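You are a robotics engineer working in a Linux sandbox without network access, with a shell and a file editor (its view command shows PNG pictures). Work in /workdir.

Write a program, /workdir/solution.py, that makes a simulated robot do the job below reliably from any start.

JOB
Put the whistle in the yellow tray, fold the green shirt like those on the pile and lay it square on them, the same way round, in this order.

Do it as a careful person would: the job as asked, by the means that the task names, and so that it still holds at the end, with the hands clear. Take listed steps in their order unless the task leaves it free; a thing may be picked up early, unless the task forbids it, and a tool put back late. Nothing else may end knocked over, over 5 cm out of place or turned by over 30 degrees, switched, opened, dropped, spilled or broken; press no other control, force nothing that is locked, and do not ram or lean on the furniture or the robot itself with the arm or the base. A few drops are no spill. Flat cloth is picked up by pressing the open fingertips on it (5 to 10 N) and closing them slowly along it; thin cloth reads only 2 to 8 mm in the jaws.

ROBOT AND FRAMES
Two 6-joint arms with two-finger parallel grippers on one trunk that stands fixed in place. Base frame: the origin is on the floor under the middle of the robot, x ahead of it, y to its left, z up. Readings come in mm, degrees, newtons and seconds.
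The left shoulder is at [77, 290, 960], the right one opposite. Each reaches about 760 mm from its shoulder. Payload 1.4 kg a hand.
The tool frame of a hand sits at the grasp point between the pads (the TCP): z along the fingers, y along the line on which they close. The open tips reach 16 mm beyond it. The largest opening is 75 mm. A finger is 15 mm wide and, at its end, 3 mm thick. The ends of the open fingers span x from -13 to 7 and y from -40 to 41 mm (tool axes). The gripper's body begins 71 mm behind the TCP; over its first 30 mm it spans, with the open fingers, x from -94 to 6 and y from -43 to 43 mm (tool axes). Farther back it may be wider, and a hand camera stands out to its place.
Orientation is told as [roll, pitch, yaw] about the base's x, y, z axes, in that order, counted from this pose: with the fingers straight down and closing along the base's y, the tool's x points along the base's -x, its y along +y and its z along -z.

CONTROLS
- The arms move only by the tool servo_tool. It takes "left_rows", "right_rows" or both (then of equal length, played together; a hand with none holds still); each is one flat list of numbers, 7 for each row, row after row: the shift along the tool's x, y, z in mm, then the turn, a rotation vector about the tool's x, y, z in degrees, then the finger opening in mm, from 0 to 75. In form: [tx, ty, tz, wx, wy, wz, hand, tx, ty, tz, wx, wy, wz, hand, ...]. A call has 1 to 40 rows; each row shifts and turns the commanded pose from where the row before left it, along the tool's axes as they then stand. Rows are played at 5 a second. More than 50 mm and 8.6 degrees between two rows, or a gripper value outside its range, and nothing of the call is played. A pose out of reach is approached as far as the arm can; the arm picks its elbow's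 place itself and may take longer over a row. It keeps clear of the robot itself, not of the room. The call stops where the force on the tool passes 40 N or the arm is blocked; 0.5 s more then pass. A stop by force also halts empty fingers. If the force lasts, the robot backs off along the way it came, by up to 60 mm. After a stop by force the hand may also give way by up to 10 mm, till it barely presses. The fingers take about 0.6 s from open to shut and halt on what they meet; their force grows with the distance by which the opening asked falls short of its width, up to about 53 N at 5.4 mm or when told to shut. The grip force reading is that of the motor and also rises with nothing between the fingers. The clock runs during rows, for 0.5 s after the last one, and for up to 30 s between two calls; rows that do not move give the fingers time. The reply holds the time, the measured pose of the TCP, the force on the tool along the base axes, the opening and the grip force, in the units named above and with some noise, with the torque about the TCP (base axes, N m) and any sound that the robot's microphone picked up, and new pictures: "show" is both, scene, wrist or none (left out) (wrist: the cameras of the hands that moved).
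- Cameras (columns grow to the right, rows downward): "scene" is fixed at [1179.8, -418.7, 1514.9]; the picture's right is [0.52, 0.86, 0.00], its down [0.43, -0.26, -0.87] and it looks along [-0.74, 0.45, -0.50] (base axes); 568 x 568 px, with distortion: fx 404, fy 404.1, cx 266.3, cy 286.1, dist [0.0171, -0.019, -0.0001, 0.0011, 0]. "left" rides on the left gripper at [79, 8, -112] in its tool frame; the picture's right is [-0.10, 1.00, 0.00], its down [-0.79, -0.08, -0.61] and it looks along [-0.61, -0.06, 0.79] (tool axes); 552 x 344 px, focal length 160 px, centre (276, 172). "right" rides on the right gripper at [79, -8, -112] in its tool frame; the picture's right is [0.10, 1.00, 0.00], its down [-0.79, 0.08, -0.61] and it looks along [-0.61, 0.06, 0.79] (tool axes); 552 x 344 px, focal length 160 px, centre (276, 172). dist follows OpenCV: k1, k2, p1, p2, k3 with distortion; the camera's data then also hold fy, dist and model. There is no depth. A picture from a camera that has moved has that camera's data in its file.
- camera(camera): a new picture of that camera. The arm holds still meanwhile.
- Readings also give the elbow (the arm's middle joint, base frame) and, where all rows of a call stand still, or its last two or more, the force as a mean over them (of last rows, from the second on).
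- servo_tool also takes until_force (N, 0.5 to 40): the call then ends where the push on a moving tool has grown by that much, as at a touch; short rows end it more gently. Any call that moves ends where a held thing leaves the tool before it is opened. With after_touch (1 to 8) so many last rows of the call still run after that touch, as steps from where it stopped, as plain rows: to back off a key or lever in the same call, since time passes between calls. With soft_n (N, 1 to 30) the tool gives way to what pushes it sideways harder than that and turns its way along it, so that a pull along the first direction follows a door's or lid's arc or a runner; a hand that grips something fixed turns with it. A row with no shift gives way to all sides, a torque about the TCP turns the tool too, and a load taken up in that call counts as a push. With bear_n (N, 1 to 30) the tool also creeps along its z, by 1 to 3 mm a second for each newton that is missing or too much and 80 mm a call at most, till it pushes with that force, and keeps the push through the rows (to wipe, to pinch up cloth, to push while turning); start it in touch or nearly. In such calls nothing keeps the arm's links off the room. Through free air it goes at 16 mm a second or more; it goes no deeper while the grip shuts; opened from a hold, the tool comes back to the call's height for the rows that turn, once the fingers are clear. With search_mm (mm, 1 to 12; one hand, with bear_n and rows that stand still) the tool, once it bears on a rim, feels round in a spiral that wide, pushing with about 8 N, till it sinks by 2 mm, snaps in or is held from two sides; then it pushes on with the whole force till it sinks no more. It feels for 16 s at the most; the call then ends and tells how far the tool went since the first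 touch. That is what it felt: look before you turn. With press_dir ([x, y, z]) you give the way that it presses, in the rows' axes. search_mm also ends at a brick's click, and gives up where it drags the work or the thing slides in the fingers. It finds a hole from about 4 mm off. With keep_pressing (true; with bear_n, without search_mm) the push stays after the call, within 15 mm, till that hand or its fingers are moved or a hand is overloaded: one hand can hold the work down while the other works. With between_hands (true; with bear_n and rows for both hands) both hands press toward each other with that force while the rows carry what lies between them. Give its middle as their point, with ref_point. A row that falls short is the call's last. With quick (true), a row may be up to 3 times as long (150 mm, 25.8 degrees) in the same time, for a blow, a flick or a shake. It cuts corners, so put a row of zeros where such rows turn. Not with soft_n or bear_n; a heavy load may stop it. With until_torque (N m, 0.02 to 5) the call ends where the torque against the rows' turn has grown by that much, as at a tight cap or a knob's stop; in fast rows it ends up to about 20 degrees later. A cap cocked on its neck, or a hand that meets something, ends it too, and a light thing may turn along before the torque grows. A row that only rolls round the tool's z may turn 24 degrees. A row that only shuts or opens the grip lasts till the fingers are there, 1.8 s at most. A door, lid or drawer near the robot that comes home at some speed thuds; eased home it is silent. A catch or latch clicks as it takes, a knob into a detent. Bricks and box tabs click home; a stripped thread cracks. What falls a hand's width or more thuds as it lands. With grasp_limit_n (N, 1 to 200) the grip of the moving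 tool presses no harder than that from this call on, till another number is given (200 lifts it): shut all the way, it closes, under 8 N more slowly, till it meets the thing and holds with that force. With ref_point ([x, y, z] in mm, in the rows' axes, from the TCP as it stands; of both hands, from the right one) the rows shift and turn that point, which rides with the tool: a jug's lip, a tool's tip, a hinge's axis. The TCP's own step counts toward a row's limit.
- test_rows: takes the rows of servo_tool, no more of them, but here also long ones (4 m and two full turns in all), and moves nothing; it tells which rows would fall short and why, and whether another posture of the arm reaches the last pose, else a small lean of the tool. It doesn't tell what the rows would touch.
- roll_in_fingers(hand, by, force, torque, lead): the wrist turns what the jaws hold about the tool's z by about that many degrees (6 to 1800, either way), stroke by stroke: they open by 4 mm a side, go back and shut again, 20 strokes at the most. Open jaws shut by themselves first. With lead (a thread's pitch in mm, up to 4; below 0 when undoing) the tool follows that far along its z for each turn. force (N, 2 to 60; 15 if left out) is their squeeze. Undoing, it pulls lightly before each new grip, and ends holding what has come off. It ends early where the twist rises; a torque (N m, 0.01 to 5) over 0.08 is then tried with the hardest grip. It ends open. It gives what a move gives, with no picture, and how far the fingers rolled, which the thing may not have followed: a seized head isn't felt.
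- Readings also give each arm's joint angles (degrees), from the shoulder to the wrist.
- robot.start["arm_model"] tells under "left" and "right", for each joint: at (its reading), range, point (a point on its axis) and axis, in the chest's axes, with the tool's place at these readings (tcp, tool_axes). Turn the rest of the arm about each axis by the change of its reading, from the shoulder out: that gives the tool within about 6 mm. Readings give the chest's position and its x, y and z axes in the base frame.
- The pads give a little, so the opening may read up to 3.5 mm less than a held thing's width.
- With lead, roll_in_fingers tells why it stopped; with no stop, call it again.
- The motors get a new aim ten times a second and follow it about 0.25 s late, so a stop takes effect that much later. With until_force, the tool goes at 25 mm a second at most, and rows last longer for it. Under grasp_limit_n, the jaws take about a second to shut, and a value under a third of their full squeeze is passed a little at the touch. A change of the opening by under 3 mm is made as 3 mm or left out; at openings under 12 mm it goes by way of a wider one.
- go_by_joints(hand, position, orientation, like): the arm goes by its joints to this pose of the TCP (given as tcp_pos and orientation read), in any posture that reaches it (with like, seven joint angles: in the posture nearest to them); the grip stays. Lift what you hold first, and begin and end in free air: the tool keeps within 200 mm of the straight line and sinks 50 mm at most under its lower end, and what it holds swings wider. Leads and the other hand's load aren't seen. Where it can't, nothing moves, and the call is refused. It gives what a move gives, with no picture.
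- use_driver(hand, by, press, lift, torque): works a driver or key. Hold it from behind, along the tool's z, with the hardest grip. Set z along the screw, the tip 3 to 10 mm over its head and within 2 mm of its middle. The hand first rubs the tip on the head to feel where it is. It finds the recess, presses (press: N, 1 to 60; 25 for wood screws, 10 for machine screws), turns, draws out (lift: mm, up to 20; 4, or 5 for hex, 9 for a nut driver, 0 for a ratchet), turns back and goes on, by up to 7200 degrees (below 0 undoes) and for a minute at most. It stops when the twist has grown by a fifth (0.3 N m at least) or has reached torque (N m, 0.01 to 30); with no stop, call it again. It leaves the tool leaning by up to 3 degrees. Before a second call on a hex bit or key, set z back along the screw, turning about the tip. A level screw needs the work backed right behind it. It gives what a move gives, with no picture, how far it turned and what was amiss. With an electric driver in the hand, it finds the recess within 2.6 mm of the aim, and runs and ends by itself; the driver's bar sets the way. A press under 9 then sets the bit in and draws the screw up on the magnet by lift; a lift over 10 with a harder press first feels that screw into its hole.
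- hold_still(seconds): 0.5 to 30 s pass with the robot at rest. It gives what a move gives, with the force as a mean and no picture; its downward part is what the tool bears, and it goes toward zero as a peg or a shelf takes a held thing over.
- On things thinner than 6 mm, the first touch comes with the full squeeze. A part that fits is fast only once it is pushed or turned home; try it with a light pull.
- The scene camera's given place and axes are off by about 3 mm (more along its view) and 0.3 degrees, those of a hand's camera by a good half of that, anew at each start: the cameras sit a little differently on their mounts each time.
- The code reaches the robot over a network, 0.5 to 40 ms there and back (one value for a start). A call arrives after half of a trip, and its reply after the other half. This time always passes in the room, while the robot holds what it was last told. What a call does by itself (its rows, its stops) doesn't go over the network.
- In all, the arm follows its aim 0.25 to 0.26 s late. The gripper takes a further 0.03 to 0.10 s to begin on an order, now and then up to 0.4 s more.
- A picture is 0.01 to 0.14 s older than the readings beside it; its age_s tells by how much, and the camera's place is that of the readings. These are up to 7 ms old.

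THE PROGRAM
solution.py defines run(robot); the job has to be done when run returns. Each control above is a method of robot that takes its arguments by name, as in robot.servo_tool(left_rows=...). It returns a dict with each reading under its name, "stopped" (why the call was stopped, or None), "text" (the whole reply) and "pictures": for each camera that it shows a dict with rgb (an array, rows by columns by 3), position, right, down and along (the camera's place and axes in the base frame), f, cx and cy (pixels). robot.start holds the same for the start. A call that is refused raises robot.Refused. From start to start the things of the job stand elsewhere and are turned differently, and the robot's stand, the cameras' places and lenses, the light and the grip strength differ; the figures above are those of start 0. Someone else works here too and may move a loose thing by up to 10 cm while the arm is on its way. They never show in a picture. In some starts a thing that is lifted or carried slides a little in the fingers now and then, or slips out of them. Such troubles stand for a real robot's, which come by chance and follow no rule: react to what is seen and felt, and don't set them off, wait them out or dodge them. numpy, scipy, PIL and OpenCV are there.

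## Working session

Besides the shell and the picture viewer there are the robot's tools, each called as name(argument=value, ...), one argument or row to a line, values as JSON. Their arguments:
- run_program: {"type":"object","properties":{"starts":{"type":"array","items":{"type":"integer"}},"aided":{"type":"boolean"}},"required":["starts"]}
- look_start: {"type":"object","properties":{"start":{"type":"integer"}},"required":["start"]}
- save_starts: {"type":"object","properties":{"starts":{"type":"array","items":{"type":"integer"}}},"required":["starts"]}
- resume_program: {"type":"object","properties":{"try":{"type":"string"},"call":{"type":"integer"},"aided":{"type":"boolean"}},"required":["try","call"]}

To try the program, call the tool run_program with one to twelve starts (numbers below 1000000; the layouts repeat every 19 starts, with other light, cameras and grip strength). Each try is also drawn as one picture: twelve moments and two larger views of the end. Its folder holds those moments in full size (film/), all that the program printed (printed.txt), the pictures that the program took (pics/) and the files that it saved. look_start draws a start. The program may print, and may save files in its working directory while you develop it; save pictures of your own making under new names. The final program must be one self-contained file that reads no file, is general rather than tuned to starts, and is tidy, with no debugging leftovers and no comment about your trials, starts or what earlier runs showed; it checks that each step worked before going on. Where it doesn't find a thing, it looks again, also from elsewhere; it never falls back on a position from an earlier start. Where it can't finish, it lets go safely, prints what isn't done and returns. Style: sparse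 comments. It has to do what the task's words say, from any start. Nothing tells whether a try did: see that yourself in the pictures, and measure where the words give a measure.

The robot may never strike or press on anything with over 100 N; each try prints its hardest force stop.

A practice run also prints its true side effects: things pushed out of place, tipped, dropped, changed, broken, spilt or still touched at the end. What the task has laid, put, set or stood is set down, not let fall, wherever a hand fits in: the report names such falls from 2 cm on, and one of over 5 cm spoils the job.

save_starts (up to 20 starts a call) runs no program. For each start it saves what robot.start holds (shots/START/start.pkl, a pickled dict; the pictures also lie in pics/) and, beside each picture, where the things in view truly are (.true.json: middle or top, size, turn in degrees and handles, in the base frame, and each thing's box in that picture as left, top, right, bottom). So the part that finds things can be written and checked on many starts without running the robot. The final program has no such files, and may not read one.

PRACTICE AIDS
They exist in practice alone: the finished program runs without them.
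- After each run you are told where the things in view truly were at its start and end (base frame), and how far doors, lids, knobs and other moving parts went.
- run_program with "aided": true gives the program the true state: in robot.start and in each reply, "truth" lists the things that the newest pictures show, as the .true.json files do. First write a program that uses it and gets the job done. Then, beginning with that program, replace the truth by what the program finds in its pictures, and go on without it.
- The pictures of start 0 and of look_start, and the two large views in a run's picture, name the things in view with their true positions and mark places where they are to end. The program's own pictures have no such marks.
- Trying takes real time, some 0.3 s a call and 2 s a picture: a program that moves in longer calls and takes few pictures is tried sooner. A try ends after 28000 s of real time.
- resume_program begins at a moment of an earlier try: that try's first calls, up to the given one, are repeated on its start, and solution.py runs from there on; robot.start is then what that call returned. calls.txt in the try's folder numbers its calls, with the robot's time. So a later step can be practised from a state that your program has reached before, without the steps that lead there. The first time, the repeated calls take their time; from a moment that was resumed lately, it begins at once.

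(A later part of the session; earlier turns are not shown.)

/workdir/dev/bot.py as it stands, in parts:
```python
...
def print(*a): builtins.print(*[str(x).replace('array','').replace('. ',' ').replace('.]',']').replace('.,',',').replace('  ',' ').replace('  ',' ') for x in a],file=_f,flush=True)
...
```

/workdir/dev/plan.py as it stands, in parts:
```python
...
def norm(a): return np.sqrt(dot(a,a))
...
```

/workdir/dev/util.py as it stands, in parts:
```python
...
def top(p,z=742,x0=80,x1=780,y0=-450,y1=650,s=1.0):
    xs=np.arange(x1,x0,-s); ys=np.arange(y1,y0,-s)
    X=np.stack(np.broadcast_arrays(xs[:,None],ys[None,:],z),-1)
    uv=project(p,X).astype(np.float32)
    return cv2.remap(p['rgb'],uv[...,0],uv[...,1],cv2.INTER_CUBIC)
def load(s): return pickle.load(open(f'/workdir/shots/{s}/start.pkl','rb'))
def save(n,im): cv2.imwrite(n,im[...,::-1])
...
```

View /workdir/dev/t.png

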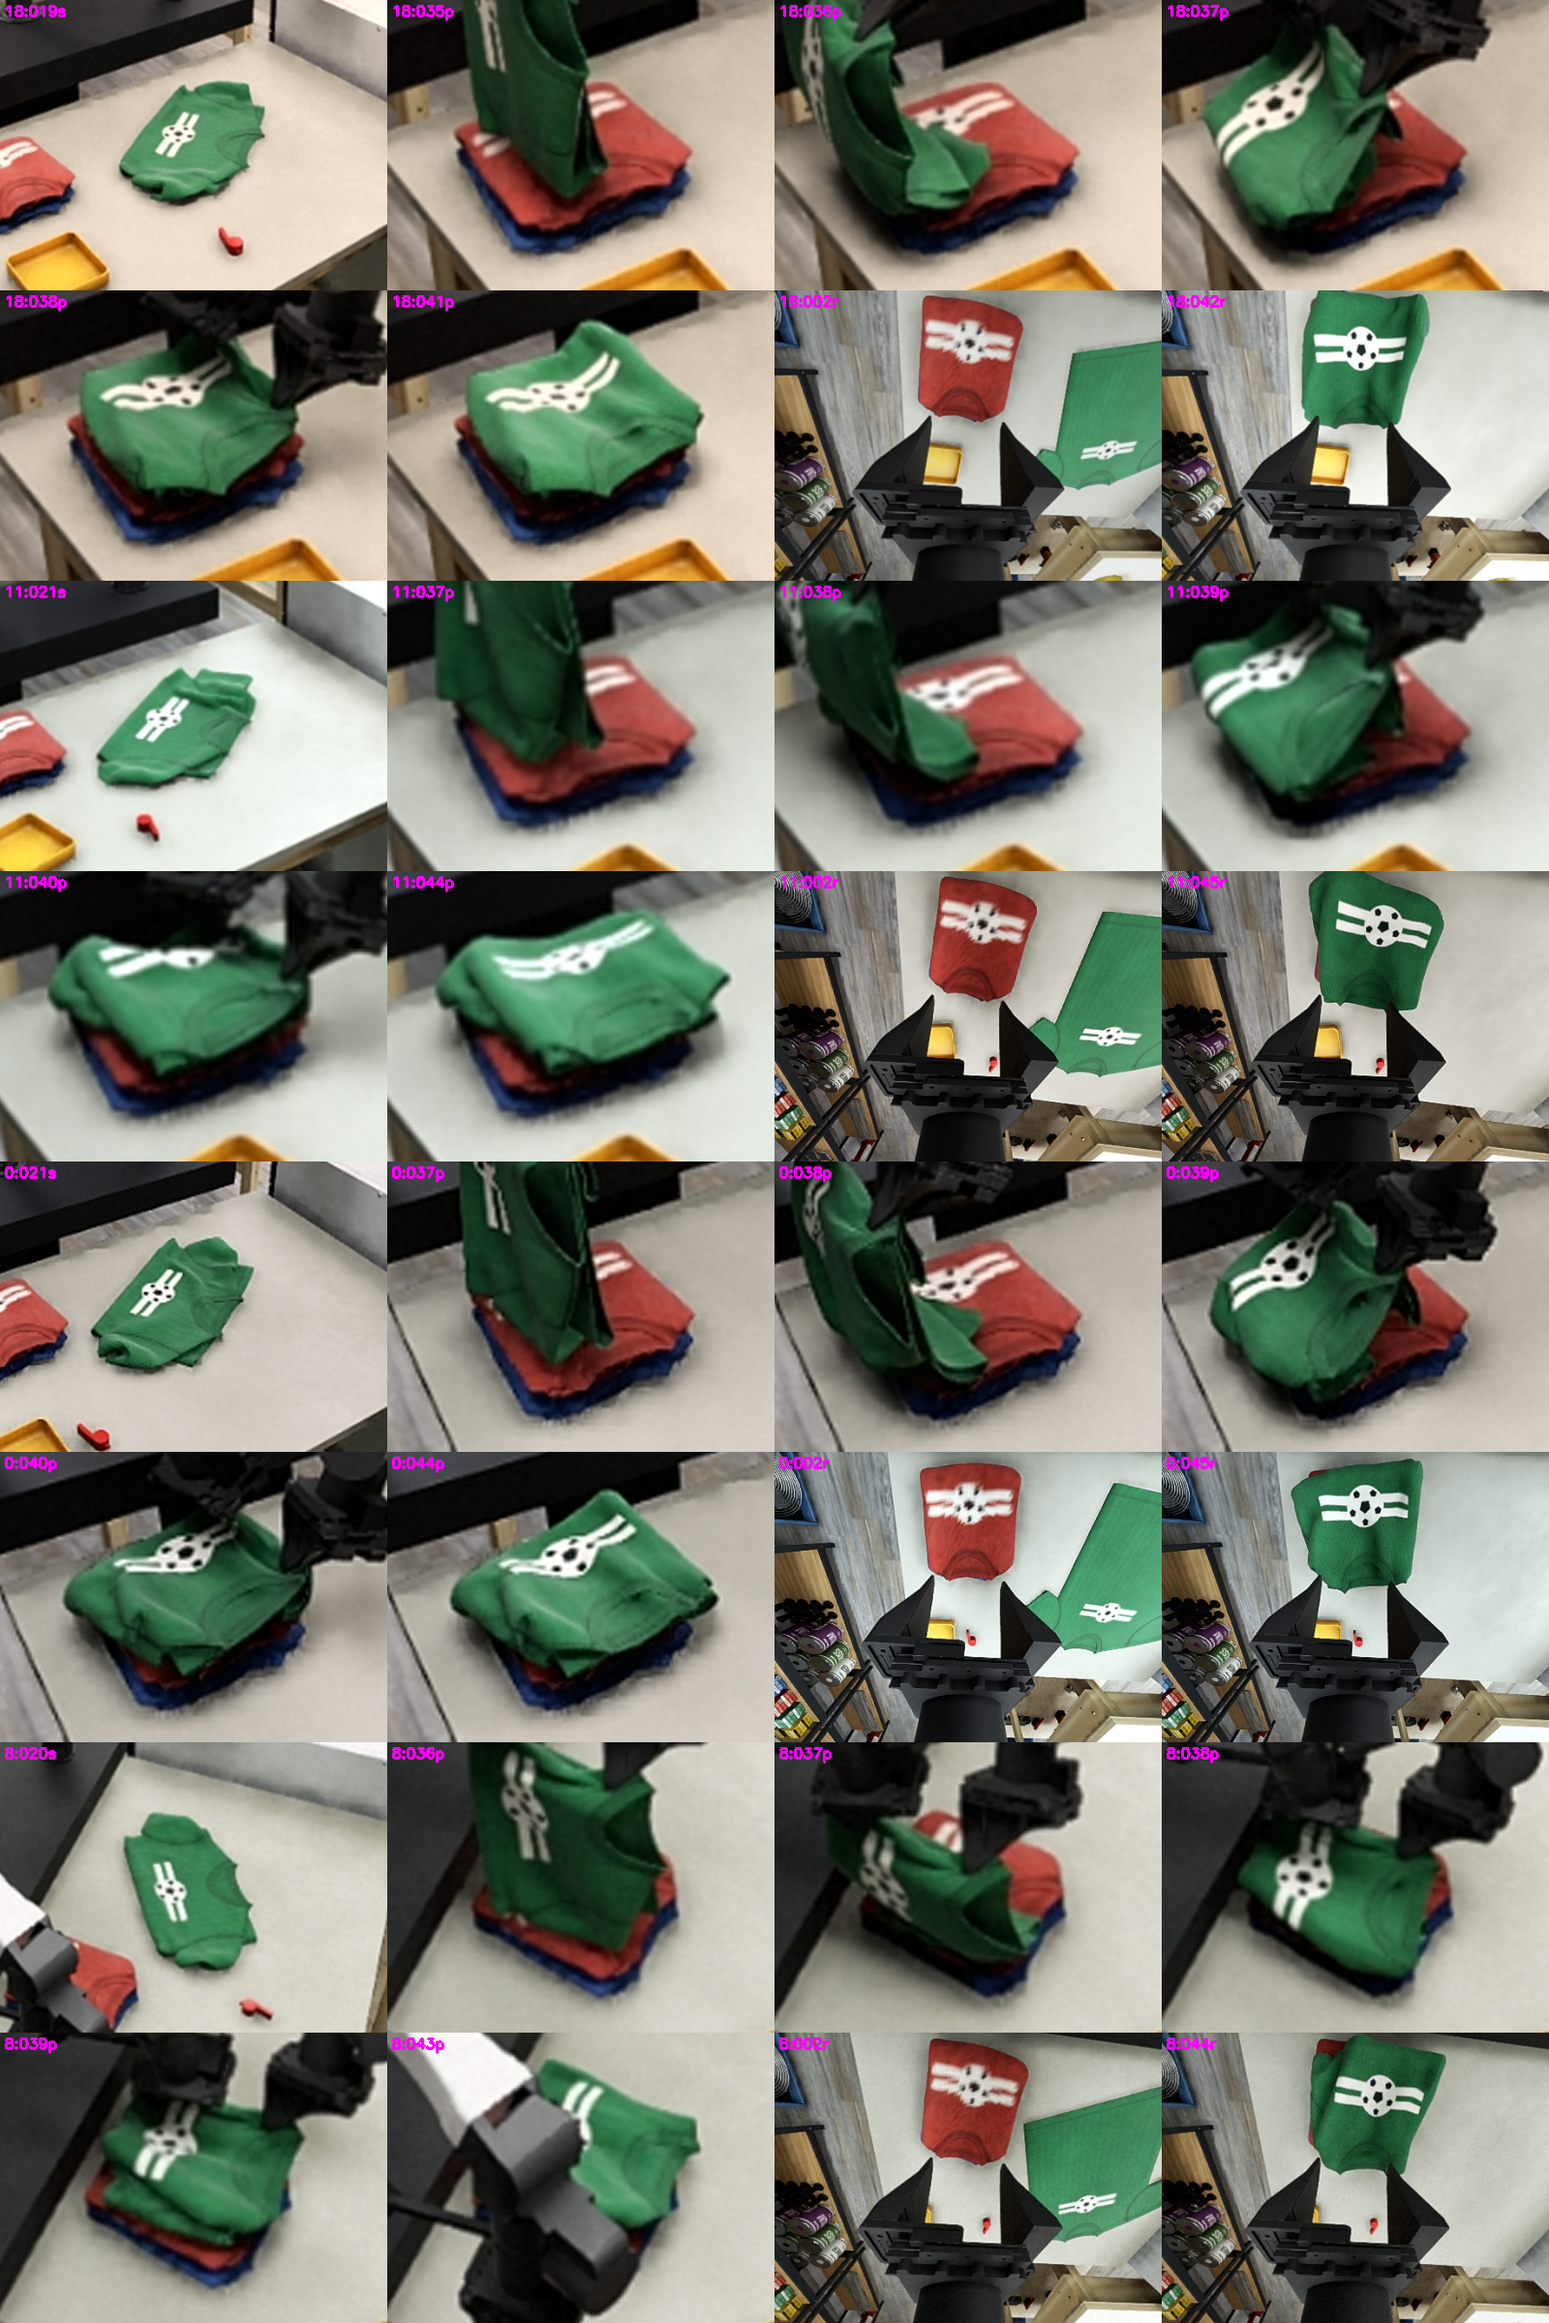

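```bash
cd /workdir; ls dev runs; cat dev/plan.py
```

```text
dev:
base.py
bot.py
e1.py
e2.py
e3.py
e4.py
e5.py
e6.py
e7.py
e8.py
fake.py
feas.py
fitcol.py
grid.py
kin.py
lay.py
m0.png
m1.png
m2.png
m3.png
plan.py
sheet.py
t.png
t1.png
t2.png
t3.png
util.py

runs:
002_start5
003_start0
004_start0
004_start5
005_start5
006_start0
006_start2
006_start5
007_start0
007_start18
007_start5
008_start0
008_start1
008_start12
008_start15
008_start18
008_start3
008_start5
008_start7
009_start0
009_start1
009_start15
009_start18
009_start2
009_start3
009_start5
009_start7
010_start0
010_start11
010_start16
010_start18
010_start2
010_start5
010_start6
010_start8
import numpy as np, cv2, time
from scipy.spatial.transform import Rotation as Rot
from scipy.optimize import minimize
from scipy import ndimage
L,R='left','right'
Z=np.array([0,0,1.]); R0=np.diag([-1.,1,-1])
BASE={L:np.array([60,300.,960]),R:np.array([60,-300.,960])}
TABLE=740
def ori(r,p,y): return Rot.from_euler('xyz',[r,p,y],degrees=True).as_matrix()@R0
def eul(M): return Rot.from_matrix(M@R0).as_euler('xyz',degrees=True)
def rv(M): return Rot.from_matrix(M).as_rotvec(degrees=True)
def rm(w): return Rot.from_rotvec(w,degrees=True).as_matrix()
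def wrap(a): return (a+180)%360-180
def dot(a,b): return (a*b).sum(-1)
def norm(a): return np.sqrt(dot(a,a))
def unit(a): return a/norm(a)[...,None]
def dirn(a): return np.array([np.cos(np.radians(a)),np.sin(np.radians(a))])
def ang(u): return np.degrees(np.arctan2(u[1],u[0]))
def frame(q):
    """Tool axes for (tilt about x, tilt about y, yaw)."""
    f=q.reshape(-1,3)
    return (rm(f*[1,1,0])@rm(f*Z)@R0).reshape(*q.shape,3)
def angles(M):
    z=M[:,2]; axis=np.cross(-Z,z); tilt=axis/max(norm(axis),1e-9)*np.degrees(np.arccos(np.clip(-z[2],-1,1)))
    return tilt+Z*eul(rm(-tilt)@M)[2]
RADII=np.array([45,48,50,50,42,42,42,42,42,55,46,42,34,20,20,20,20,26,10,16,17.])
def posture(h,tip,M,floor=TABLE):
    x,y,z=M[...,0],M[...,1],M[...,2]; p=tip-16*z
    W=p-166.3*z-44*x; e=unit((W-BASE[h])*[1,1,0]); n=np.cross(Z,e)
    l=unit(z-dot(z,n)[...,None]*n); k=np.cross(l,n); P=W-74*l; S=BASE[h]+20*e
    D=norm(P-S); v=unit(P-S); a=(264**2+D*D-252.3**2)/(2*D)
    E=S+a[...,None]*v+np.sqrt(np.maximum(264**2-a*a,400))[...,None]*np.cross(v,n)
    f=unit(P-E); up=np.cross(f,n)
    j4=np.degrees(np.arctan2(-dot(l,up),dot(l,f)))-13.8
    j5=np.degrees(np.arcsin(dot(z,n)))
    j6=np.degrees(np.arctan2(dot(y,k),-dot(x,k)))
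    E2=E+42*up; B=p-88*z-44*x
    C=[S+(E-S)*t for t in (.1,.4,.7,1)]+[E2+(P-E2)*t for t in (0,.2,.4,.6,.8)]+[P,W,W+68*k,W+45*z]
    C+=[B+s*y+t*x for s in (-21,21) for t in (-32,32)]+[p-50*z-10*x,p,p+79*x-112*z,p+25*x-112*z]
    C=np.stack(C,-2); H=C[...,9:,:]
    bar=(np.hypot(np.maximum(H[...,0]-170,0),np.maximum(H[...,2]-864,0))-RADII[9:]).min(-1)
    post=(np.hypot(C[...,3:,0],C[...,3:,1])-RADII[3:]).min(-1)
    own=(norm(C[...,:4,None,:]-C[...,None,13:,:])-RADII[:4,None]-RADII[13:]).min((-1,-2))
    low=np.delete(H[...,2]-RADII[9:],[8,9],-1).min(-1)-floor
    return C,np.maximum(np.stack([D-497,165-D,abs(j4)-80,abs(j5)-72,abs(j6)-108,14-bar,70-post,15-own,18-low],-1),0)
def gaps(A,B):
    d2=dot(A,A)[...,:,None]+dot(B,B)[...,None,:]-2*A@np.swapaxes(B,-1,-2)
    return np.sqrt(np.maximum(d2,0))-RADII[:,None]-RADII
GAP=32
NUDGE=np.vstack([np.zeros(3),.01*np.eye(3)])[:,None]
def optimise(X,q,want,weight,level,floor,start=None,fixed=None):
    """Orientations along fingertip paths X that keep the arms within their ranges and apart."""
    hs=list(X); n=len(X[hs[0]])
    def cost(flat):
        Q=dict(zip(hs,flat.reshape(-1,n,3))); C=dict(fixed or {}); own={}
        for h in hs:
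            qs=Q[h]+NUDGE; M=frame(qs); C[h],over=posture(h,X[h],M,floor)
            own[h]=dot(over,over)+dot(weight[h],(qs-want[h])**2)+level[h]*(57*M[...,2,1])**2
        total=0; grad=[]
        for h in hs:
            o=C[L if h==R else R]; near=(np.maximum(GAP-gaps(C[h],o[0]),0)**2).sum((-1,-2))*.5
            c=own[h]+near; g=(c[1:]-c[0]).T/.01; total+=own[h][0].sum()+near[0].sum()/len(hs)
            if start:
                d=np.diff(np.vstack([start[h],Q[h]]),axis=0); total+=.1*(d*d).sum(); g+=.2*d; g[:-1]-=.2*d[1:]
            grad.append(g)
        return total,np.ravel(grad)
    r=minimize(cost,np.ravel([q[h] for h in hs]),jac=True,method='L-BFGS-B',options=dict(maxiter=80,ftol=1e-4))
    return dict(zip(hs,r.x.reshape(-1,n,3))),r.fun
```

```bash
cd /workdir; cat dev/bot.py dev/e8.py; cat dev/util.py dev/grid.py
```

```text
import builtins
np.set_printoptions(precision=0,suppress=True,linewidth=200)
_f=open('log.txt','w')
def print(*a): builtins.print(*[str(x).replace('array','').replace('. ',' ').replace('.]',']').replace('.,',',').replace('  ',' ').replace('  ',' ') for x in a],file=_f,flush=True)
def extra(t): return ' | '.join(l for l in t.split('\n') if not l.startswith(('left_','right_','time','chest','left joints allow','right joints allow','stops so','pictures')))[:200]
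OTHER={L:R,R:L}
class Bot:
    def __init__(s,robot):
        s.r=robot; s.last=robot.start; s.g={h:min(75,s.last[h+'_gripper_width']) for h in (L,R)}; s.yaw={h:s.q(h)[2] for h in (L,R)}; s.floor=TABLE
    def pos(s,h): return np.array(s.last[h+'_tcp_pos'])
    def rot(s,h): return ori(*s.last[h+'_orientation'])
    def tip(s,h): return s.pos(h)+16*s.rot(h)[:,2]
    def q(s,h): return angles(s.rot(h))
    def w(s,h): return s.last[h+'_gripper_width']
    def servo(s,rows,**kw):
        s.last=s.r.servo_tool(**{h+'_rows':[float(v) for v in np.ravel(r)] for h,r in rows.items()},**kw)
        for h,r in rows.items(): s.g[h]=r[-1][6]
        if extra(s.last['text']): print('TEXT',extra(s.last['text']))
    def play(s,X,Q,grip,show=None,**kw):
        cur={h:(s.pos(h),s.rot(h)) for h in X}; rows={h:[] for h in X}
        for i in range(len(next(iter(X.values())))):
            to={h:frame(Q[h][i]) for h in X}; to={h:(X[h][i]-16*M[:,2],M) for h,M in to.items()}
            n=max(int(np.ceil(max(norm(to[h][0]-cur[h][0])/48,norm(rv(cur[h][1].T@to[h][1]))/8,1e-6))) for h in X)
            for h in X:
                w=rv(cur[h][1].T@to[h][1])/n; d=(to[h][0]-cur[h][0])/n; M=cur[h][1]
                for _ in range(n):
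                    rows[h].append([*(M.T@d),*w,grip.get(h,s.g[h])]); M=M@rm(w)
            cur=to
        N=len(rows[h])
        for i in range(0,N,40):
            s.servo({h:r[i:i+40] for h,r in rows.items()},**kw,**({'show':show} if show and i+40>=N else {}))
            if s.last['stopped']: break
    def still(s,hs): return {h:posture(h,s.tip(h)[None,None],s.rot(h)[None,None])[0] for h in (L,R) if h not in hs}
    def settle(s,P,yaw,level=(),flip=(),stiff=.02,seeds=6):
        rng=np.random.default_rng(0); best=None; X={h:np.array([p],float) for h,p in P.items()}
        opts=[dict(yaw)]
        for h in flip: opts=[{**o,h:a} for o in opts for a in (wrap(o[h]),wrap(o[h]+180)) if abs(wrap(a-ang(X[h][0]-BASE[h])))<140]
        for o in opts:
            want={h:o[h]*Z for h in P}
            for t in range(seeds):
                q={h:want[h]+(s.q(h)*[1,1,0] if t==0 else rng.normal(0,[25,25,12])) for h in P}
                Q,c=optimise(X,q,want,{h:np.array([.01,.01,stiff]) for h in P},{h:5*(h in level) for h in P},s.floor,fixed=s.still(P))
                c+=sum(((Q[h][0]-s.q(h))**2).sum() for h in P)*.001
                if best is None or c<best[0]: best=c,{h:Q[h][0] for h in P},o
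        return best
    def carry(s,way,yaw={},end={},grip={},step=25,**kw):
        t0=time.process_time()
        y0=dict(s.yaw); s.yaw.update(yaw); s.yaw.update({h:q[2] for h,q in end.items()})
        pts={h:np.array([s.tip(h)]+[np.array(p,float) for p in ps]) for h,ps in way.items()}; K=len(next(iter(way.values())))
        seg=np.max([norm(np.diff(P,axis=0)) for P in pts.values()],axis=0); cnt=np.maximum(1,np.ceil(seg/step)).astype(int)
        last=end if len(end)==len(way) else {**s.settle({h:P[-1] for h,P in pts.items()},s.yaw,seeds=1)[1],**end}
        turn=max(norm(last[h]-s.q(h)) for h in way); cnt[0]+=max(0,int(turn/8)-cnt[:max(1,K-1)].sum())
        ts=np.concatenate([i+np.arange(1,n+1)/n for i,n in enumerate(cnt)]); n=len(ts)
        ramp=np.minimum(1,np.arange(1,n+1)/(n if not end else cnt[:max(1,K-1)].sum()))[:,None]
        X={h:np.stack([np.interp(ts,np.arange(K+1),P[:,k]) for k in range(3)],1) for h,P in pts.items()}
        q={h:s.q(h)+ramp*(last[h]-s.q(h)) for h in way}
        want={h:q[h] if h in end else (y0[h]+ramp*(s.yaw[h]-y0[h]))*Z for h in way}
        weight={h:np.tile([.01,.01,.02],(n,1)) for h in way}
        for h in end: weight[h][-1]=10
        fixed=s.still(way)
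        Q,_=optimise(X,q,want,weight,{h:0 for h in way},s.floor,{h:s.q(h) for h in way},fixed)
        C={h:posture(h,X[h],frame(Q[h]),s.floor) for h in way}; B={**fixed,**{h:c[0] for h,c in C.items()}}
        gap=gaps(B[L],B[R]).min(); bad={h:c[1].max(0) for h,c in C.items() if c[1].max()>5}
        if gap<20 or bad: print('  PLAN gap %.0f'%gap,bad,{h:P[-1] for h,P in pts.items()})
        s.cpu=getattr(s,'cpu',0)+time.process_time()-t0
        s.play(X,Q,grip,**kw)
    def fingers(s,hs,gs,**kw): s.servo({h:[[.2*(-1)**i*(len(gs)>2),0,0,0,0,0,g] for i,g in enumerate(gs)] for h in hs},**kw)
    def pinch(s,h,at,yaw,opening=45,z=742,force=7,flip=True,hover=None):
        p=np.array([*at,z]); o=OTHER[h]; P={h:p}; Y={h:yaw,o:s.yaw[o]}
        if s.g[o]==0: P[o]=s.tip(o)*[1,1,0]+(z+14)*Z
        elif hover is not None: P[o]=np.array(hover,float)
        c,end,_=s.settle(P,Y,level=[h],flip=[h] if flip else [])
        y=s.yaw[o]
        s.carry({k:[p+100*Z,p+45*Z,p+10*Z] if k==h else [P[o]]*3 for k in P},end=end,grip={h:opening},step=40); s.yaw[o]=y
        for t in range(2):
            d=[float(v) for v in s.rot(h).T@-Z]
            s.servo({h:[[0,0,0,0,0,0,opening]]*8},bear_n=force,press_dir=d)
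            s.fingers([h],list(np.arange(opening-4,11,-4.))+[0,0,0],bear_n=force,press_dir=d)
            s.fingers([h],[0]); print(f"pinch t{s.last['time']:.0f} {h[0]}",s.tip(h),s.q(h),'c%.0f'%c,'w',s.w(h))
            if s.w(h)>1: break
            s.carry({h:[p+15*Z,p+15*Z,p+10*Z]},end={h:end[h]},grip={h:opening})
    def release(s,hs,opening=24,away={}):
        print(f"release t{s.last['time']:.0f}",*[f"{h[0]} {s.tip(h)} {s.q(h)} w{s.w(h)}" for h in hs])
        s.fingers(hs,[opening,opening])
        s.carry({h:[s.tip(h)-20*s.rot(h)[:,2]+5*Z+away.get(h,0),s.tip(h)-30*s.rot(h)[:,2]+60*Z+away.get(h,0)] for h in hs},step=25)
    def overhead(s,h,c,z=1045,tilt=12,**kw):
        q=np.array([0,tilt,0.]); M=frame(q); tip=np.array([*c,z])-M@[79,0,-128]
        s.carry({h:[[*tip[:2],max(tip[2],s.tip(h)[2])],tip]},end={h:q},step=45,grip={h:75},show='wrist',**kw)
    def park(s,**kw):
        s.carry({L:[[300,430,930]],R:[[300,-420,930]]},end={L:np.zeros(3),R:np.zeros(3)},step=48,**kw)
def thing(r,name): return next((t for t in r['truth'] if t['name']==name),None)
def shirt_frame(t):
    c=np.array(t['own_corners'])[:,:2]; o=(c[0]+c[1])/2; v=unit(c[0]-c[1])
    return o,np.array([v[1],-v[0]]),v
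def report(r,o=np.zeros(2),a=0):
    t=thing(r,'green soccer shirt'); P=(np.array(t['own_corners']+[t['neck']])[:,:2]-o)@np.array([dirn(a),dirn(a+90)]).T
    print('TRUTH hemL,hemR,slR,slL,neck',*P,'top',t['top_z']); return t
def way(*ps): return {h:[p[h] for p in ps] for h in ps[0]}
T=742
VAR={578.6:(1,0),634.1:(1,1),404.0:(1,0),498.3:(1,1),571.8:(-1,0),549.3:(-1,1),503.9:(-1,0),432.5:(-1,1)}
def run(robot):
    t0=time.time()
    b=Bot(robot); f=robot.start['pictures']['scene']['f']; side,stroke=VAR[round(f,1)]; op,force=55,10; print(side,stroke)
    o,u,v=shirt_frame(thing(robot.start,'green soccer shirt')); a0=ang(u)
    pile=thing(robot.start,'folded red soccer shirt'); pc=np.array(pile['centre'][:2]); pa=pile['yaw']+90; pu=dirn(pa); pv=dirn(pa+90)
    b.park(); b.overhead(R,pc)
    c0=o+u*196
    b.pinch(R,c0-120*v,a0+90,hover=[380,430,900]); b.pinch(L,c0+120*v,a0+90)
    def pair(c,a,z,d=240): return {L:[*(c+d/2*dirn(a+90)),z],R:[*(c-d/2*dirn(a+90)),z]}
    a1=30 if side>0 else 10; u1=dirn(a1); v1=dirn(a1+90)
    c1=np.array([315,max(pc[1]+250,70)]) if side>0 else np.array([255,min(pc[1]+330,max(180,pc[1]+260))])
    top=c1+u1*215
    b.carry(way(pair(c0-u*10,a0,T+60),pair(c0-u*20,a0,T+225),pair(top,a1,T+225)),yaw={h:b.yaw[h]+a1-a0 for h in (L,R)},step=20,show='scene')
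    b.carry(way(*[pair(c1+u1*s,a1,T+z) for s,z in ((165,170),(60,55),(25,30),(0,8))]),step=15)
    b.release([L,R]); b.park(show='scene'); t=report(b.last,c1,a1)
    neck=np.array(t['neck'][:2]); UN,UF=218,343; vp=92
    b.pinch(R,neck+u1*(UN-386)+v1*side*vp,a1,op,force=force,z=745)
    b.pinch(L,neck+u1*(UF-386)+v1*side*vp,a1,op,force=force,z=745)
    def line(n,a,w,z): return {R:[*(n+dirn(a)*(UN-386)+dirn(a+90)*side*w),z],L:[*(n+dirn(a)*(UF-386)+dirn(a+90)*side*w),z]}
    n2=pc+pu*97; P=781; g=24; b.floor=780
    b.carry(way(line(neck,a1,80,T+60),line(neck,a1,20,T+220),line(neck,a1,0,T+350)),step=20)
    b.carry(way(line(n2,pa,62,P+335)),yaw={h:b.yaw[h]+pa-a1 for h in (L,R)},step=20,show='scene')
    b.carry(way(line(n2,pa,-38,P+242-g)),step=12,show='scene')
    b.carry(way(line(n2,pa,-96,P+184-g)),step=12,show='scene')
    b.carry(way(*[line(n2,pa,w,P+z) for w,z in ((-55,128),(5,72))]),step=12,show='scene')
    b.carry(way(*[line(n2,pa,w,P+z) for w,z in ((40,45),(70,28))]),step=12,show='scene')
    if stroke:
        b.fingers([L,R],[20,20]); b.carry(way(line(n2,pa,100,P+32),line(n2,pa,120,P+80)),step=15)
    else: b.release([L,R])
    b.park(show='scene'); report(b.last,pc,pa); b.overhead(R,pc)
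    print('cpu',round(b.cpu),'wall',round(time.time()-t0))
import numpy as np, cv2, pickle, json
def project(p, X):
    X=np.asarray(X,float)-np.asarray(p['position'])
    z=X@np.asarray(p['along']); zz=np.maximum(z,1e-3)
    x=X@np.asarray(p['right'])/zz; y=X@np.asarray(p['down'])/zz
    if 'dist' in p:
        k1,k2,p1,p2,k3=p['dist']; r=np.minimum(x*x+y*y,4); k=1+k1*r+k2*r*r+k3*r**3
        x,y=x*k+2*p1*x*y+p2*(r+2*x*x), y*k+p1*(r+2*y*y)+2*p2*x*y
    u=p['f']*x+p['cx']; v=p.get('fy',p['f'])*y+p['cy']
    return np.stack([np.where(z>1,u,-1e4),np.where(z>1,v,-1e4)],-1)
def top(p,z=742,x0=80,x1=780,y0=-450,y1=650,s=1.0):
    xs=np.arange(x1,x0,-s); ys=np.arange(y1,y0,-s)
    X=np.stack(np.broadcast_arrays(xs[:,None],ys[None,:],z),-1)
    uv=project(p,X).astype(np.float32)
    return cv2.remap(p['rgb'],uv[...,0],uv[...,1],cv2.INTER_CUBIC)
def load(s): return pickle.load(open(f'/workdir/shots/{s}/start.pkl','rb'))
def save(n,im): cv2.imwrite(n,im[...,::-1])
def loadpic(f):
    p=json.load(open(f[:-4]+'.json')); p={k:(np.array(v) if isinstance(v,list) else v) for k,v in p.items()}
    p['rgb']=cv2.imread(f)[...,::-1].copy(); return p
import sys,glob,cv2,numpy as np
from util import *
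# usage: grid.py run starts(comma) spec...   spec = <mode><k>: k-th picture of that camera (negative from the end); modes s scene, h scene (hang), p pile crop, t top, q pile top, l, r
W,H=400,300
rows=[]
for s in sys.argv[2].split(','):
    run=(glob.glob(f'/workdir/runs/{int(sys.argv[1]):03d}_start{s}')+glob.glob(f'/workdir/runs/{int(sys.argv[1]):03d}_*{s}*'))[0]; ims=[]
    T=json.load(open(f'/workdir/shots/{int(s)%19}/pics/000_scene.true.json'))['things']; pc=[t for t in T if 'red soccer' in t['name']][0]['centre']
    for sp in sys.argv[3:]:
        m,k=sp[0],int(sp[1:]); cam={'l':'left','r':'right'}.get(m,'scene'); fs=sorted(glob.glob(run+f'/pics/*_{cam}.png'))
        o=np.zeros((H,W,3),np.uint8)
        if -len(fs)<=k<len(fs):
            p=loadpic(fs[k])
            if m=='t': im=top(p,742,130,670,pc[1]-130,pc[1]+590,720/W)
            elif m=='q': im=top(p,795,pc[0]-150,pc[0]+150,pc[1]-200,pc[1]+200,400/W)
            elif m in 'shp':
                box={'s':[(170,620),(pc[1]+60,pc[1]+520),(740,860)],'h':[(pc[0]-50,pc[0]+150),(pc[1]-130,pc[1]+130),(760,1150)],'p':[(pc[0]-120,pc[0]+120),(pc[1]-120,pc[1]+120),(750,830)]}[m]
                uv=project(p,[[x,y,z] for x in box[0] for y in box[1] for z in box[2]]); a=uv.min(0);b=uv.max(0);c=(a+b)/2;q=min(W/(b-a)[0],H/(b-a)[1])
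                im=cv2.warpAffine(p['rgb'],np.array([[q,0,W/2-q*c[0]],[0,q,H/2-q*c[1]]]),(W,H),flags=cv2.INTER_CUBIC)
            else: im=cv2.resize(p['rgb'][:,46:505],(W,H),interpolation=cv2.INTER_AREA)
            o[:min(H,im.shape[0]),:min(W,im.shape[1])]=im[:H,:W]
            cv2.putText(o,f"{s}:{fs[k].split('/')[-1][:3]}{m}",(4,16),0,.5,(255,0,255),2)
        ims.append(o)
    C=4 if len(ims)>5 else len(ims)
    while len(ims)%C: ims.append(ims[0]*0)
    rows+=[np.hstack(ims[i:i+C]) for i in range(0,len(ims),C)]
save('/workdir/dev/t.png',np.vstack(rows))
```

```bash
cd /workdir/dev; python grid.py 10 18,11 s2 h3 h4 h5 p6 p7 p8 r-1; cat ../runs/010_start18/log.txt; cat lay.py; python lay.py
```

```text
1 0
pinch t19 r [432 74 742] [ 4 1 -69] c5 w 4.3
pinch t29 l [361 298 740] [ -1 1 -73] c5 w 3.0
release t40 l [259 173 750] [ -1 -1 -60] w3.0 r [384 -30 749] [ 2 -4 -54] w2.8
TRUTH hemL,hemR,slR,slL,neck [155 152] [ 162 -142] [ 88 -172] [ 76 190] [173 6] top 773.0
pinch t60 r [270 157 745] [ 5 -5 41] c5 w 7.3
pinch t76 l [368 207 748] [-17 25 32] c12 w 7.6
release t95 l [ 368 -149 807] [-23 1 -4] w7.0 r [ 241 -148 809] [18 -2 5] w6.7
TRUTH hemL,hemR,slR,slL,neck [78 39] [ 91 -36] [56 -5] [-32 -12] [92 22] top 826.0
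cpu 3 wall 902
import json,pickle,numpy as np
for s in range(19):
    st=pickle.load(open(f'../shots/{s}/start.pkl','rb')); T={t['name']:t for t in json.load(open(f'../shots/{s}/pics/000_scene.true.json'))['things']}
    g=T['green soccer shirt']; c=np.array(g['own_corners'])[:,:2]; o=(c[0]+c[1])/2; v=c[0]-c[1]; a=np.degrees(np.arctan2(-v[0],v[1]))
    p=T['folded red soccer shirt']; w=T.get('whistle'); t=T['yellow tray'] if 'yellow tray' in T else [x for n,x in T.items() if 'tray' in n][0]
    k=lambda t:(t.get('centre') or t.get('top'))[:2]
    print(s,'f',round(st['pictures']['scene']['f'],1),'hem',o.round(),round(a),'pile',k(p),round(p['yaw']+90),'whistle',k(w) if w else None,w and round(w['yaw']),'tray',k(t),round(t['yaw']))
0 f 404.0 hem [210. 252.] -4 pile [301.0, -147.0] 5 whistle [573.0, -120.0] -167 tray [574.0, -224.0] -87
1 f 385.9 hem [182. 206.] -2 pile [284.0, -223.0] 7 whistle [591.0, -101.0] -58 tray [515.0, -239.0] -91
2 f 571.8 hem [170. 296.] 0 pile [296.0, -81.0] -16 whistle [489.0, -19.0] -124 tray [575.0, -148.0] -73
3 f 406.0 hem [224. 199.] 14 pile [292.0, -154.0] -1 whistle [494.0, -65.0] 34 tray [623.0, -126.0] -118
4 f 374.9 hem [219. 136.] 8 pile [354.0, -232.0] 4 whistle [529.0, -203.0] 38 tray [568.0, -321.0] -84
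5 f 503.9 hem [196. 196.] -1 pile [299.0, -187.0] -6 whistle [586.0, -102.0] -101 tray [552.0, -244.0] -86
6 f 432.5 hem [191. 182.] 3 pile [284.0, -210.0] 4 whistle [392.0, -68.0] -157 tray [584.0, -145.0] -117
7 f 383.8 hem [229. 120.] 3 pile [311.0, -252.0] 4 whistle [488.0, -174.0] -104 tray [604.0, -303.0] -79
8 f 498.3 hem [228. 114.] 20 pile [272.0, -139.0] -6 whistle [560.0, -67.0] -17 tray [558.0, -276.0] -90
9 f 373.1 hem [180. 259.] 5 pile [291.0, -79.0] 17 whistle [534.0, 32.0] 8 tray [529.0, -114.0] -104
10 f 355.9 hem [238. 254.] 11 pile [284.0, -88.0] 13 whistle [628.0, 13.0] -18 tray [516.0, -105.0] -86
11 f 634.1 hem [194. 276.] 3 pile [297.0, -85.0] -4 whistle [589.0, 6.0] -17 tray [538.0, -165.0] -78
12 f 422.0 hem [240. 218.] 3 pile [319.0, -176.0] -3 whistle [492.0, -128.0] -102 tray [663.0, -154.0] -75
13 f 274.5 hem [269. 220.] 8 pile [335.0, -110.0] -2 whistle [524.0, -142.0] 125 tray [640.0, -194.0] -90
14 f 307.2 hem [229. 128.] 3 pile [315.0, -189.0] 1 whistle [552.0, -174.0] -25 tray [540.0, -295.0] -78
15 f 394.5 hem [198.  98.] 1 pile [273.0, -266.0] -6 whistle [508.0, -174.0] 76 tray [629.0, -235.0] -67
16 f 549.3 hem [175. 250.] 3 pile [283.0, -130.0] 4 whistle [478.0, -6.0] -48 tray [597.0, -139.0] -114
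17 f 292.4 hem [189. 218.] 2 pile [301.0, -177.0] -1 whistle [543.0, -62.0] -63 tray [563.0, -209.0] -81
18 f 578.6 hem [208. 128.] 16 pile [313.0, -219.0] 0 whistle [634.0, -24.0] 161 tray [540.0, -261.0] -92
```

View /workdir/dev/t.png

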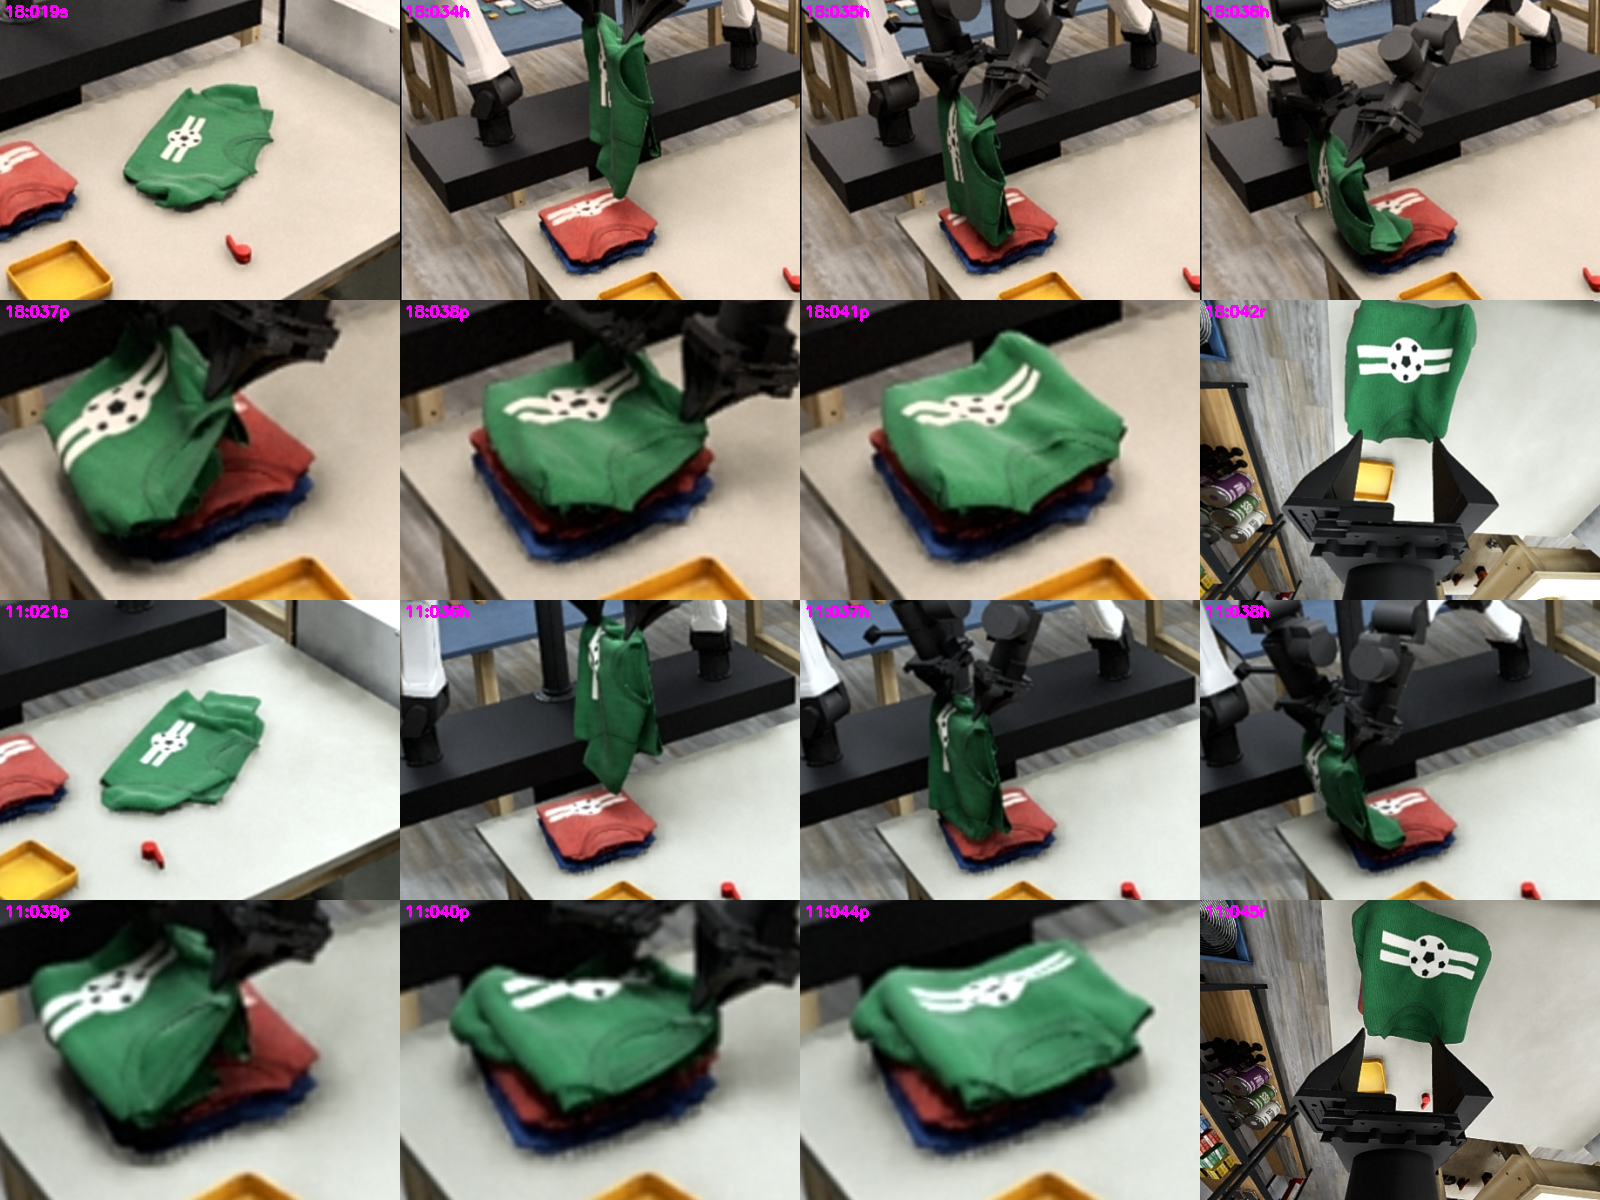

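```bash
cd /workdir/dev; which gcc cc g++; nproc; python - <<'E'
from util import *
import json
ims=[]
for s in range(19):
    st=load(s); p=st['pictures']['scene']
    im=top(p,742,100,760,-400,600,2.5); cv2.putText(im,str(s),(4,16),0,.6,(255,0,255),2); ims.append(im)
    T={t['name']:t for t in json.load(open(f'../shots/{s}/pics/000_scene.true.json'))['things']}
    g=T['green soccer shirt']; c=np.array(g['own_corners'])[:,:2]
    print(s,np.round(p['position']),p['rgb'].shape[:2],np.linalg.norm(c[0]-c[1]).round(),np.linalg.norm(c[2]-c[3]).round(),np.linalg.norm((c[0]+c[1])/2-g['neck'][:2]).round(),T['folded red soccer shirt'].get('size'),T['folded red soccer shirt'].get('top_z'))
print(T.keys()); print(T['whistle'],T['yellow tray'],T['folded red soccer shirt']); print({k:type(v).__name__ for k,v in p.items()})
ims.append(ims[0]*0)
save('t.png',np.vstack([np.hstack(ims[i:i+4]) for i in range(0,20,4)]))
E
```

```text
2
0 [1180. -419. 1515.] (568, 568) 301.0 460.0 385.0 [180.0, 199.0, 20.0] None
1 [1809. -183. 1680.] (568, 568) 301.0 460.0 385.0 [180.0, 199.0, 20.0] None
2 [1059. -828. 1818.] (568, 568) 301.0 460.0 385.0 [180.0, 199.0, 20.0] None
3 [1051. -322. 1918.] (568, 568) 301.0 461.0 385.0 [180.0, 199.0, 20.0] None
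4 [ 819. -592. 1996.] (568, 568) 302.0 460.0 384.0 [180.0, 199.0, 20.0] None
5 [ 873. -667. 1494.] (568, 568) 301.0 460.0 386.0 [180.0, 199.0, 20.0] None
6 [1690. -227. 1864.] (568, 568) 301.0 460.0 386.0 [180.0, 199.0, 20.0] None
7 [ 920. -548. 1970.] (568, 568) 301.0 460.0 386.0 [180.0, 199.0, 20.0] None
8 [  645. -1064.  2082.] (568, 568) 302.0 461.0 384.0 [180.0, 199.0, 20.0] None
9 [1154. -127. 2003.] (568, 568) 301.0 460.0 385.0 [180.0, 199.0, 20.0] None
10 [1179.  -42. 2067.] (568, 568) 301.0 460.0 385.0 [180.0, 199.0, 20.0] None
11 [1822. -719. 1799.] (568, 568) 301.0 460.0 386.0 [180.0, 199.0, 20.0] None
12 [1685. -324. 1786.] (568, 568) 301.0 460.0 386.0 [180.0, 199.0, 20.0] None
13 [2000. 1102. 1866.] (568, 568) 300.0 460.0 385.0 [180.0, 199.0, 20.0] None
14 [1366. -198. 1699.] (568, 568) 301.0 460.0 386.0 [180.0, 199.0, 20.0] None
15 [ 848. -595. 1841.] (568, 568) 301.0 461.0 385.0 [180.0, 199.0, 20.0] None
16 [1990. -418. 2131.] (568, 568) 301.0 461.0 386.0 [180.0, 199.0, 20.0] None
17 [1516.  -62. 1506.] (568, 568) 301.0 460.0 385.0 [180.0, 199.0, 20.0] None
18 [1396. -706. 1579.] (568, 568) 301.0 460.0 386.0 [180.0, 199.0, 20.0] None
dict_keys(['whistle', 'tray', 'green soccer shirt', 'folded red soccer shirt', 'folded blue soccer shirt', 'yellow tray'])
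{'name': 'whistle', 'centre': [634.0, -24.0, 749.0], 'size': [55.0, 23.0, 18.0], 'yaw': 161.0, 'tilt': 0, 'foot_top_z': [740.0, 758.0], 'box': [288, 425, 304, 445]} {'name': 'yellow tray', 'centre': [540.0, -261.0, 753.0], 'size': [110.0, 110.0, 26.0], 'yaw': -92.0, 'tilt': 0, 'foot_top_z': [740.0, 766.0], 'box': [147, 429, 215, 483]} {'name': 'folded red soccer shirt', 'centre': [313.0, -219.0, 770.0], 'size': [180.0, 199.0, 20.0], 'yaw': -90.0, 'tilt': 0, 'foot_top_z': [760.0, 781.0], 'box': [102, 366, 193, 422]}
{'position': 'ndarray', 'right': 'ndarray', 'down': 'ndarray', 'along': 'ndarray', 'f': 'float', 'cx': 'float', 'cy': 'float', 'fy': 'float', 'dist': 'ndarray', 'model': 'str', 'age_s': 'float', 'rgb': 'ndarray'}which: no gcc in (/usr/local/sbin:/usr/local/bin:/usr/sbin:/usr/bin:/sbin:/bin)
which: no cc in (/usr/local/sbin:/usr/local/bin:/usr/sbin:/usr/bin:/sbin:/bin)
which: no g++ in (/usr/local/sbin:/usr/local/bin:/usr/sbin:/usr/bin:/sbin:/bin)
```

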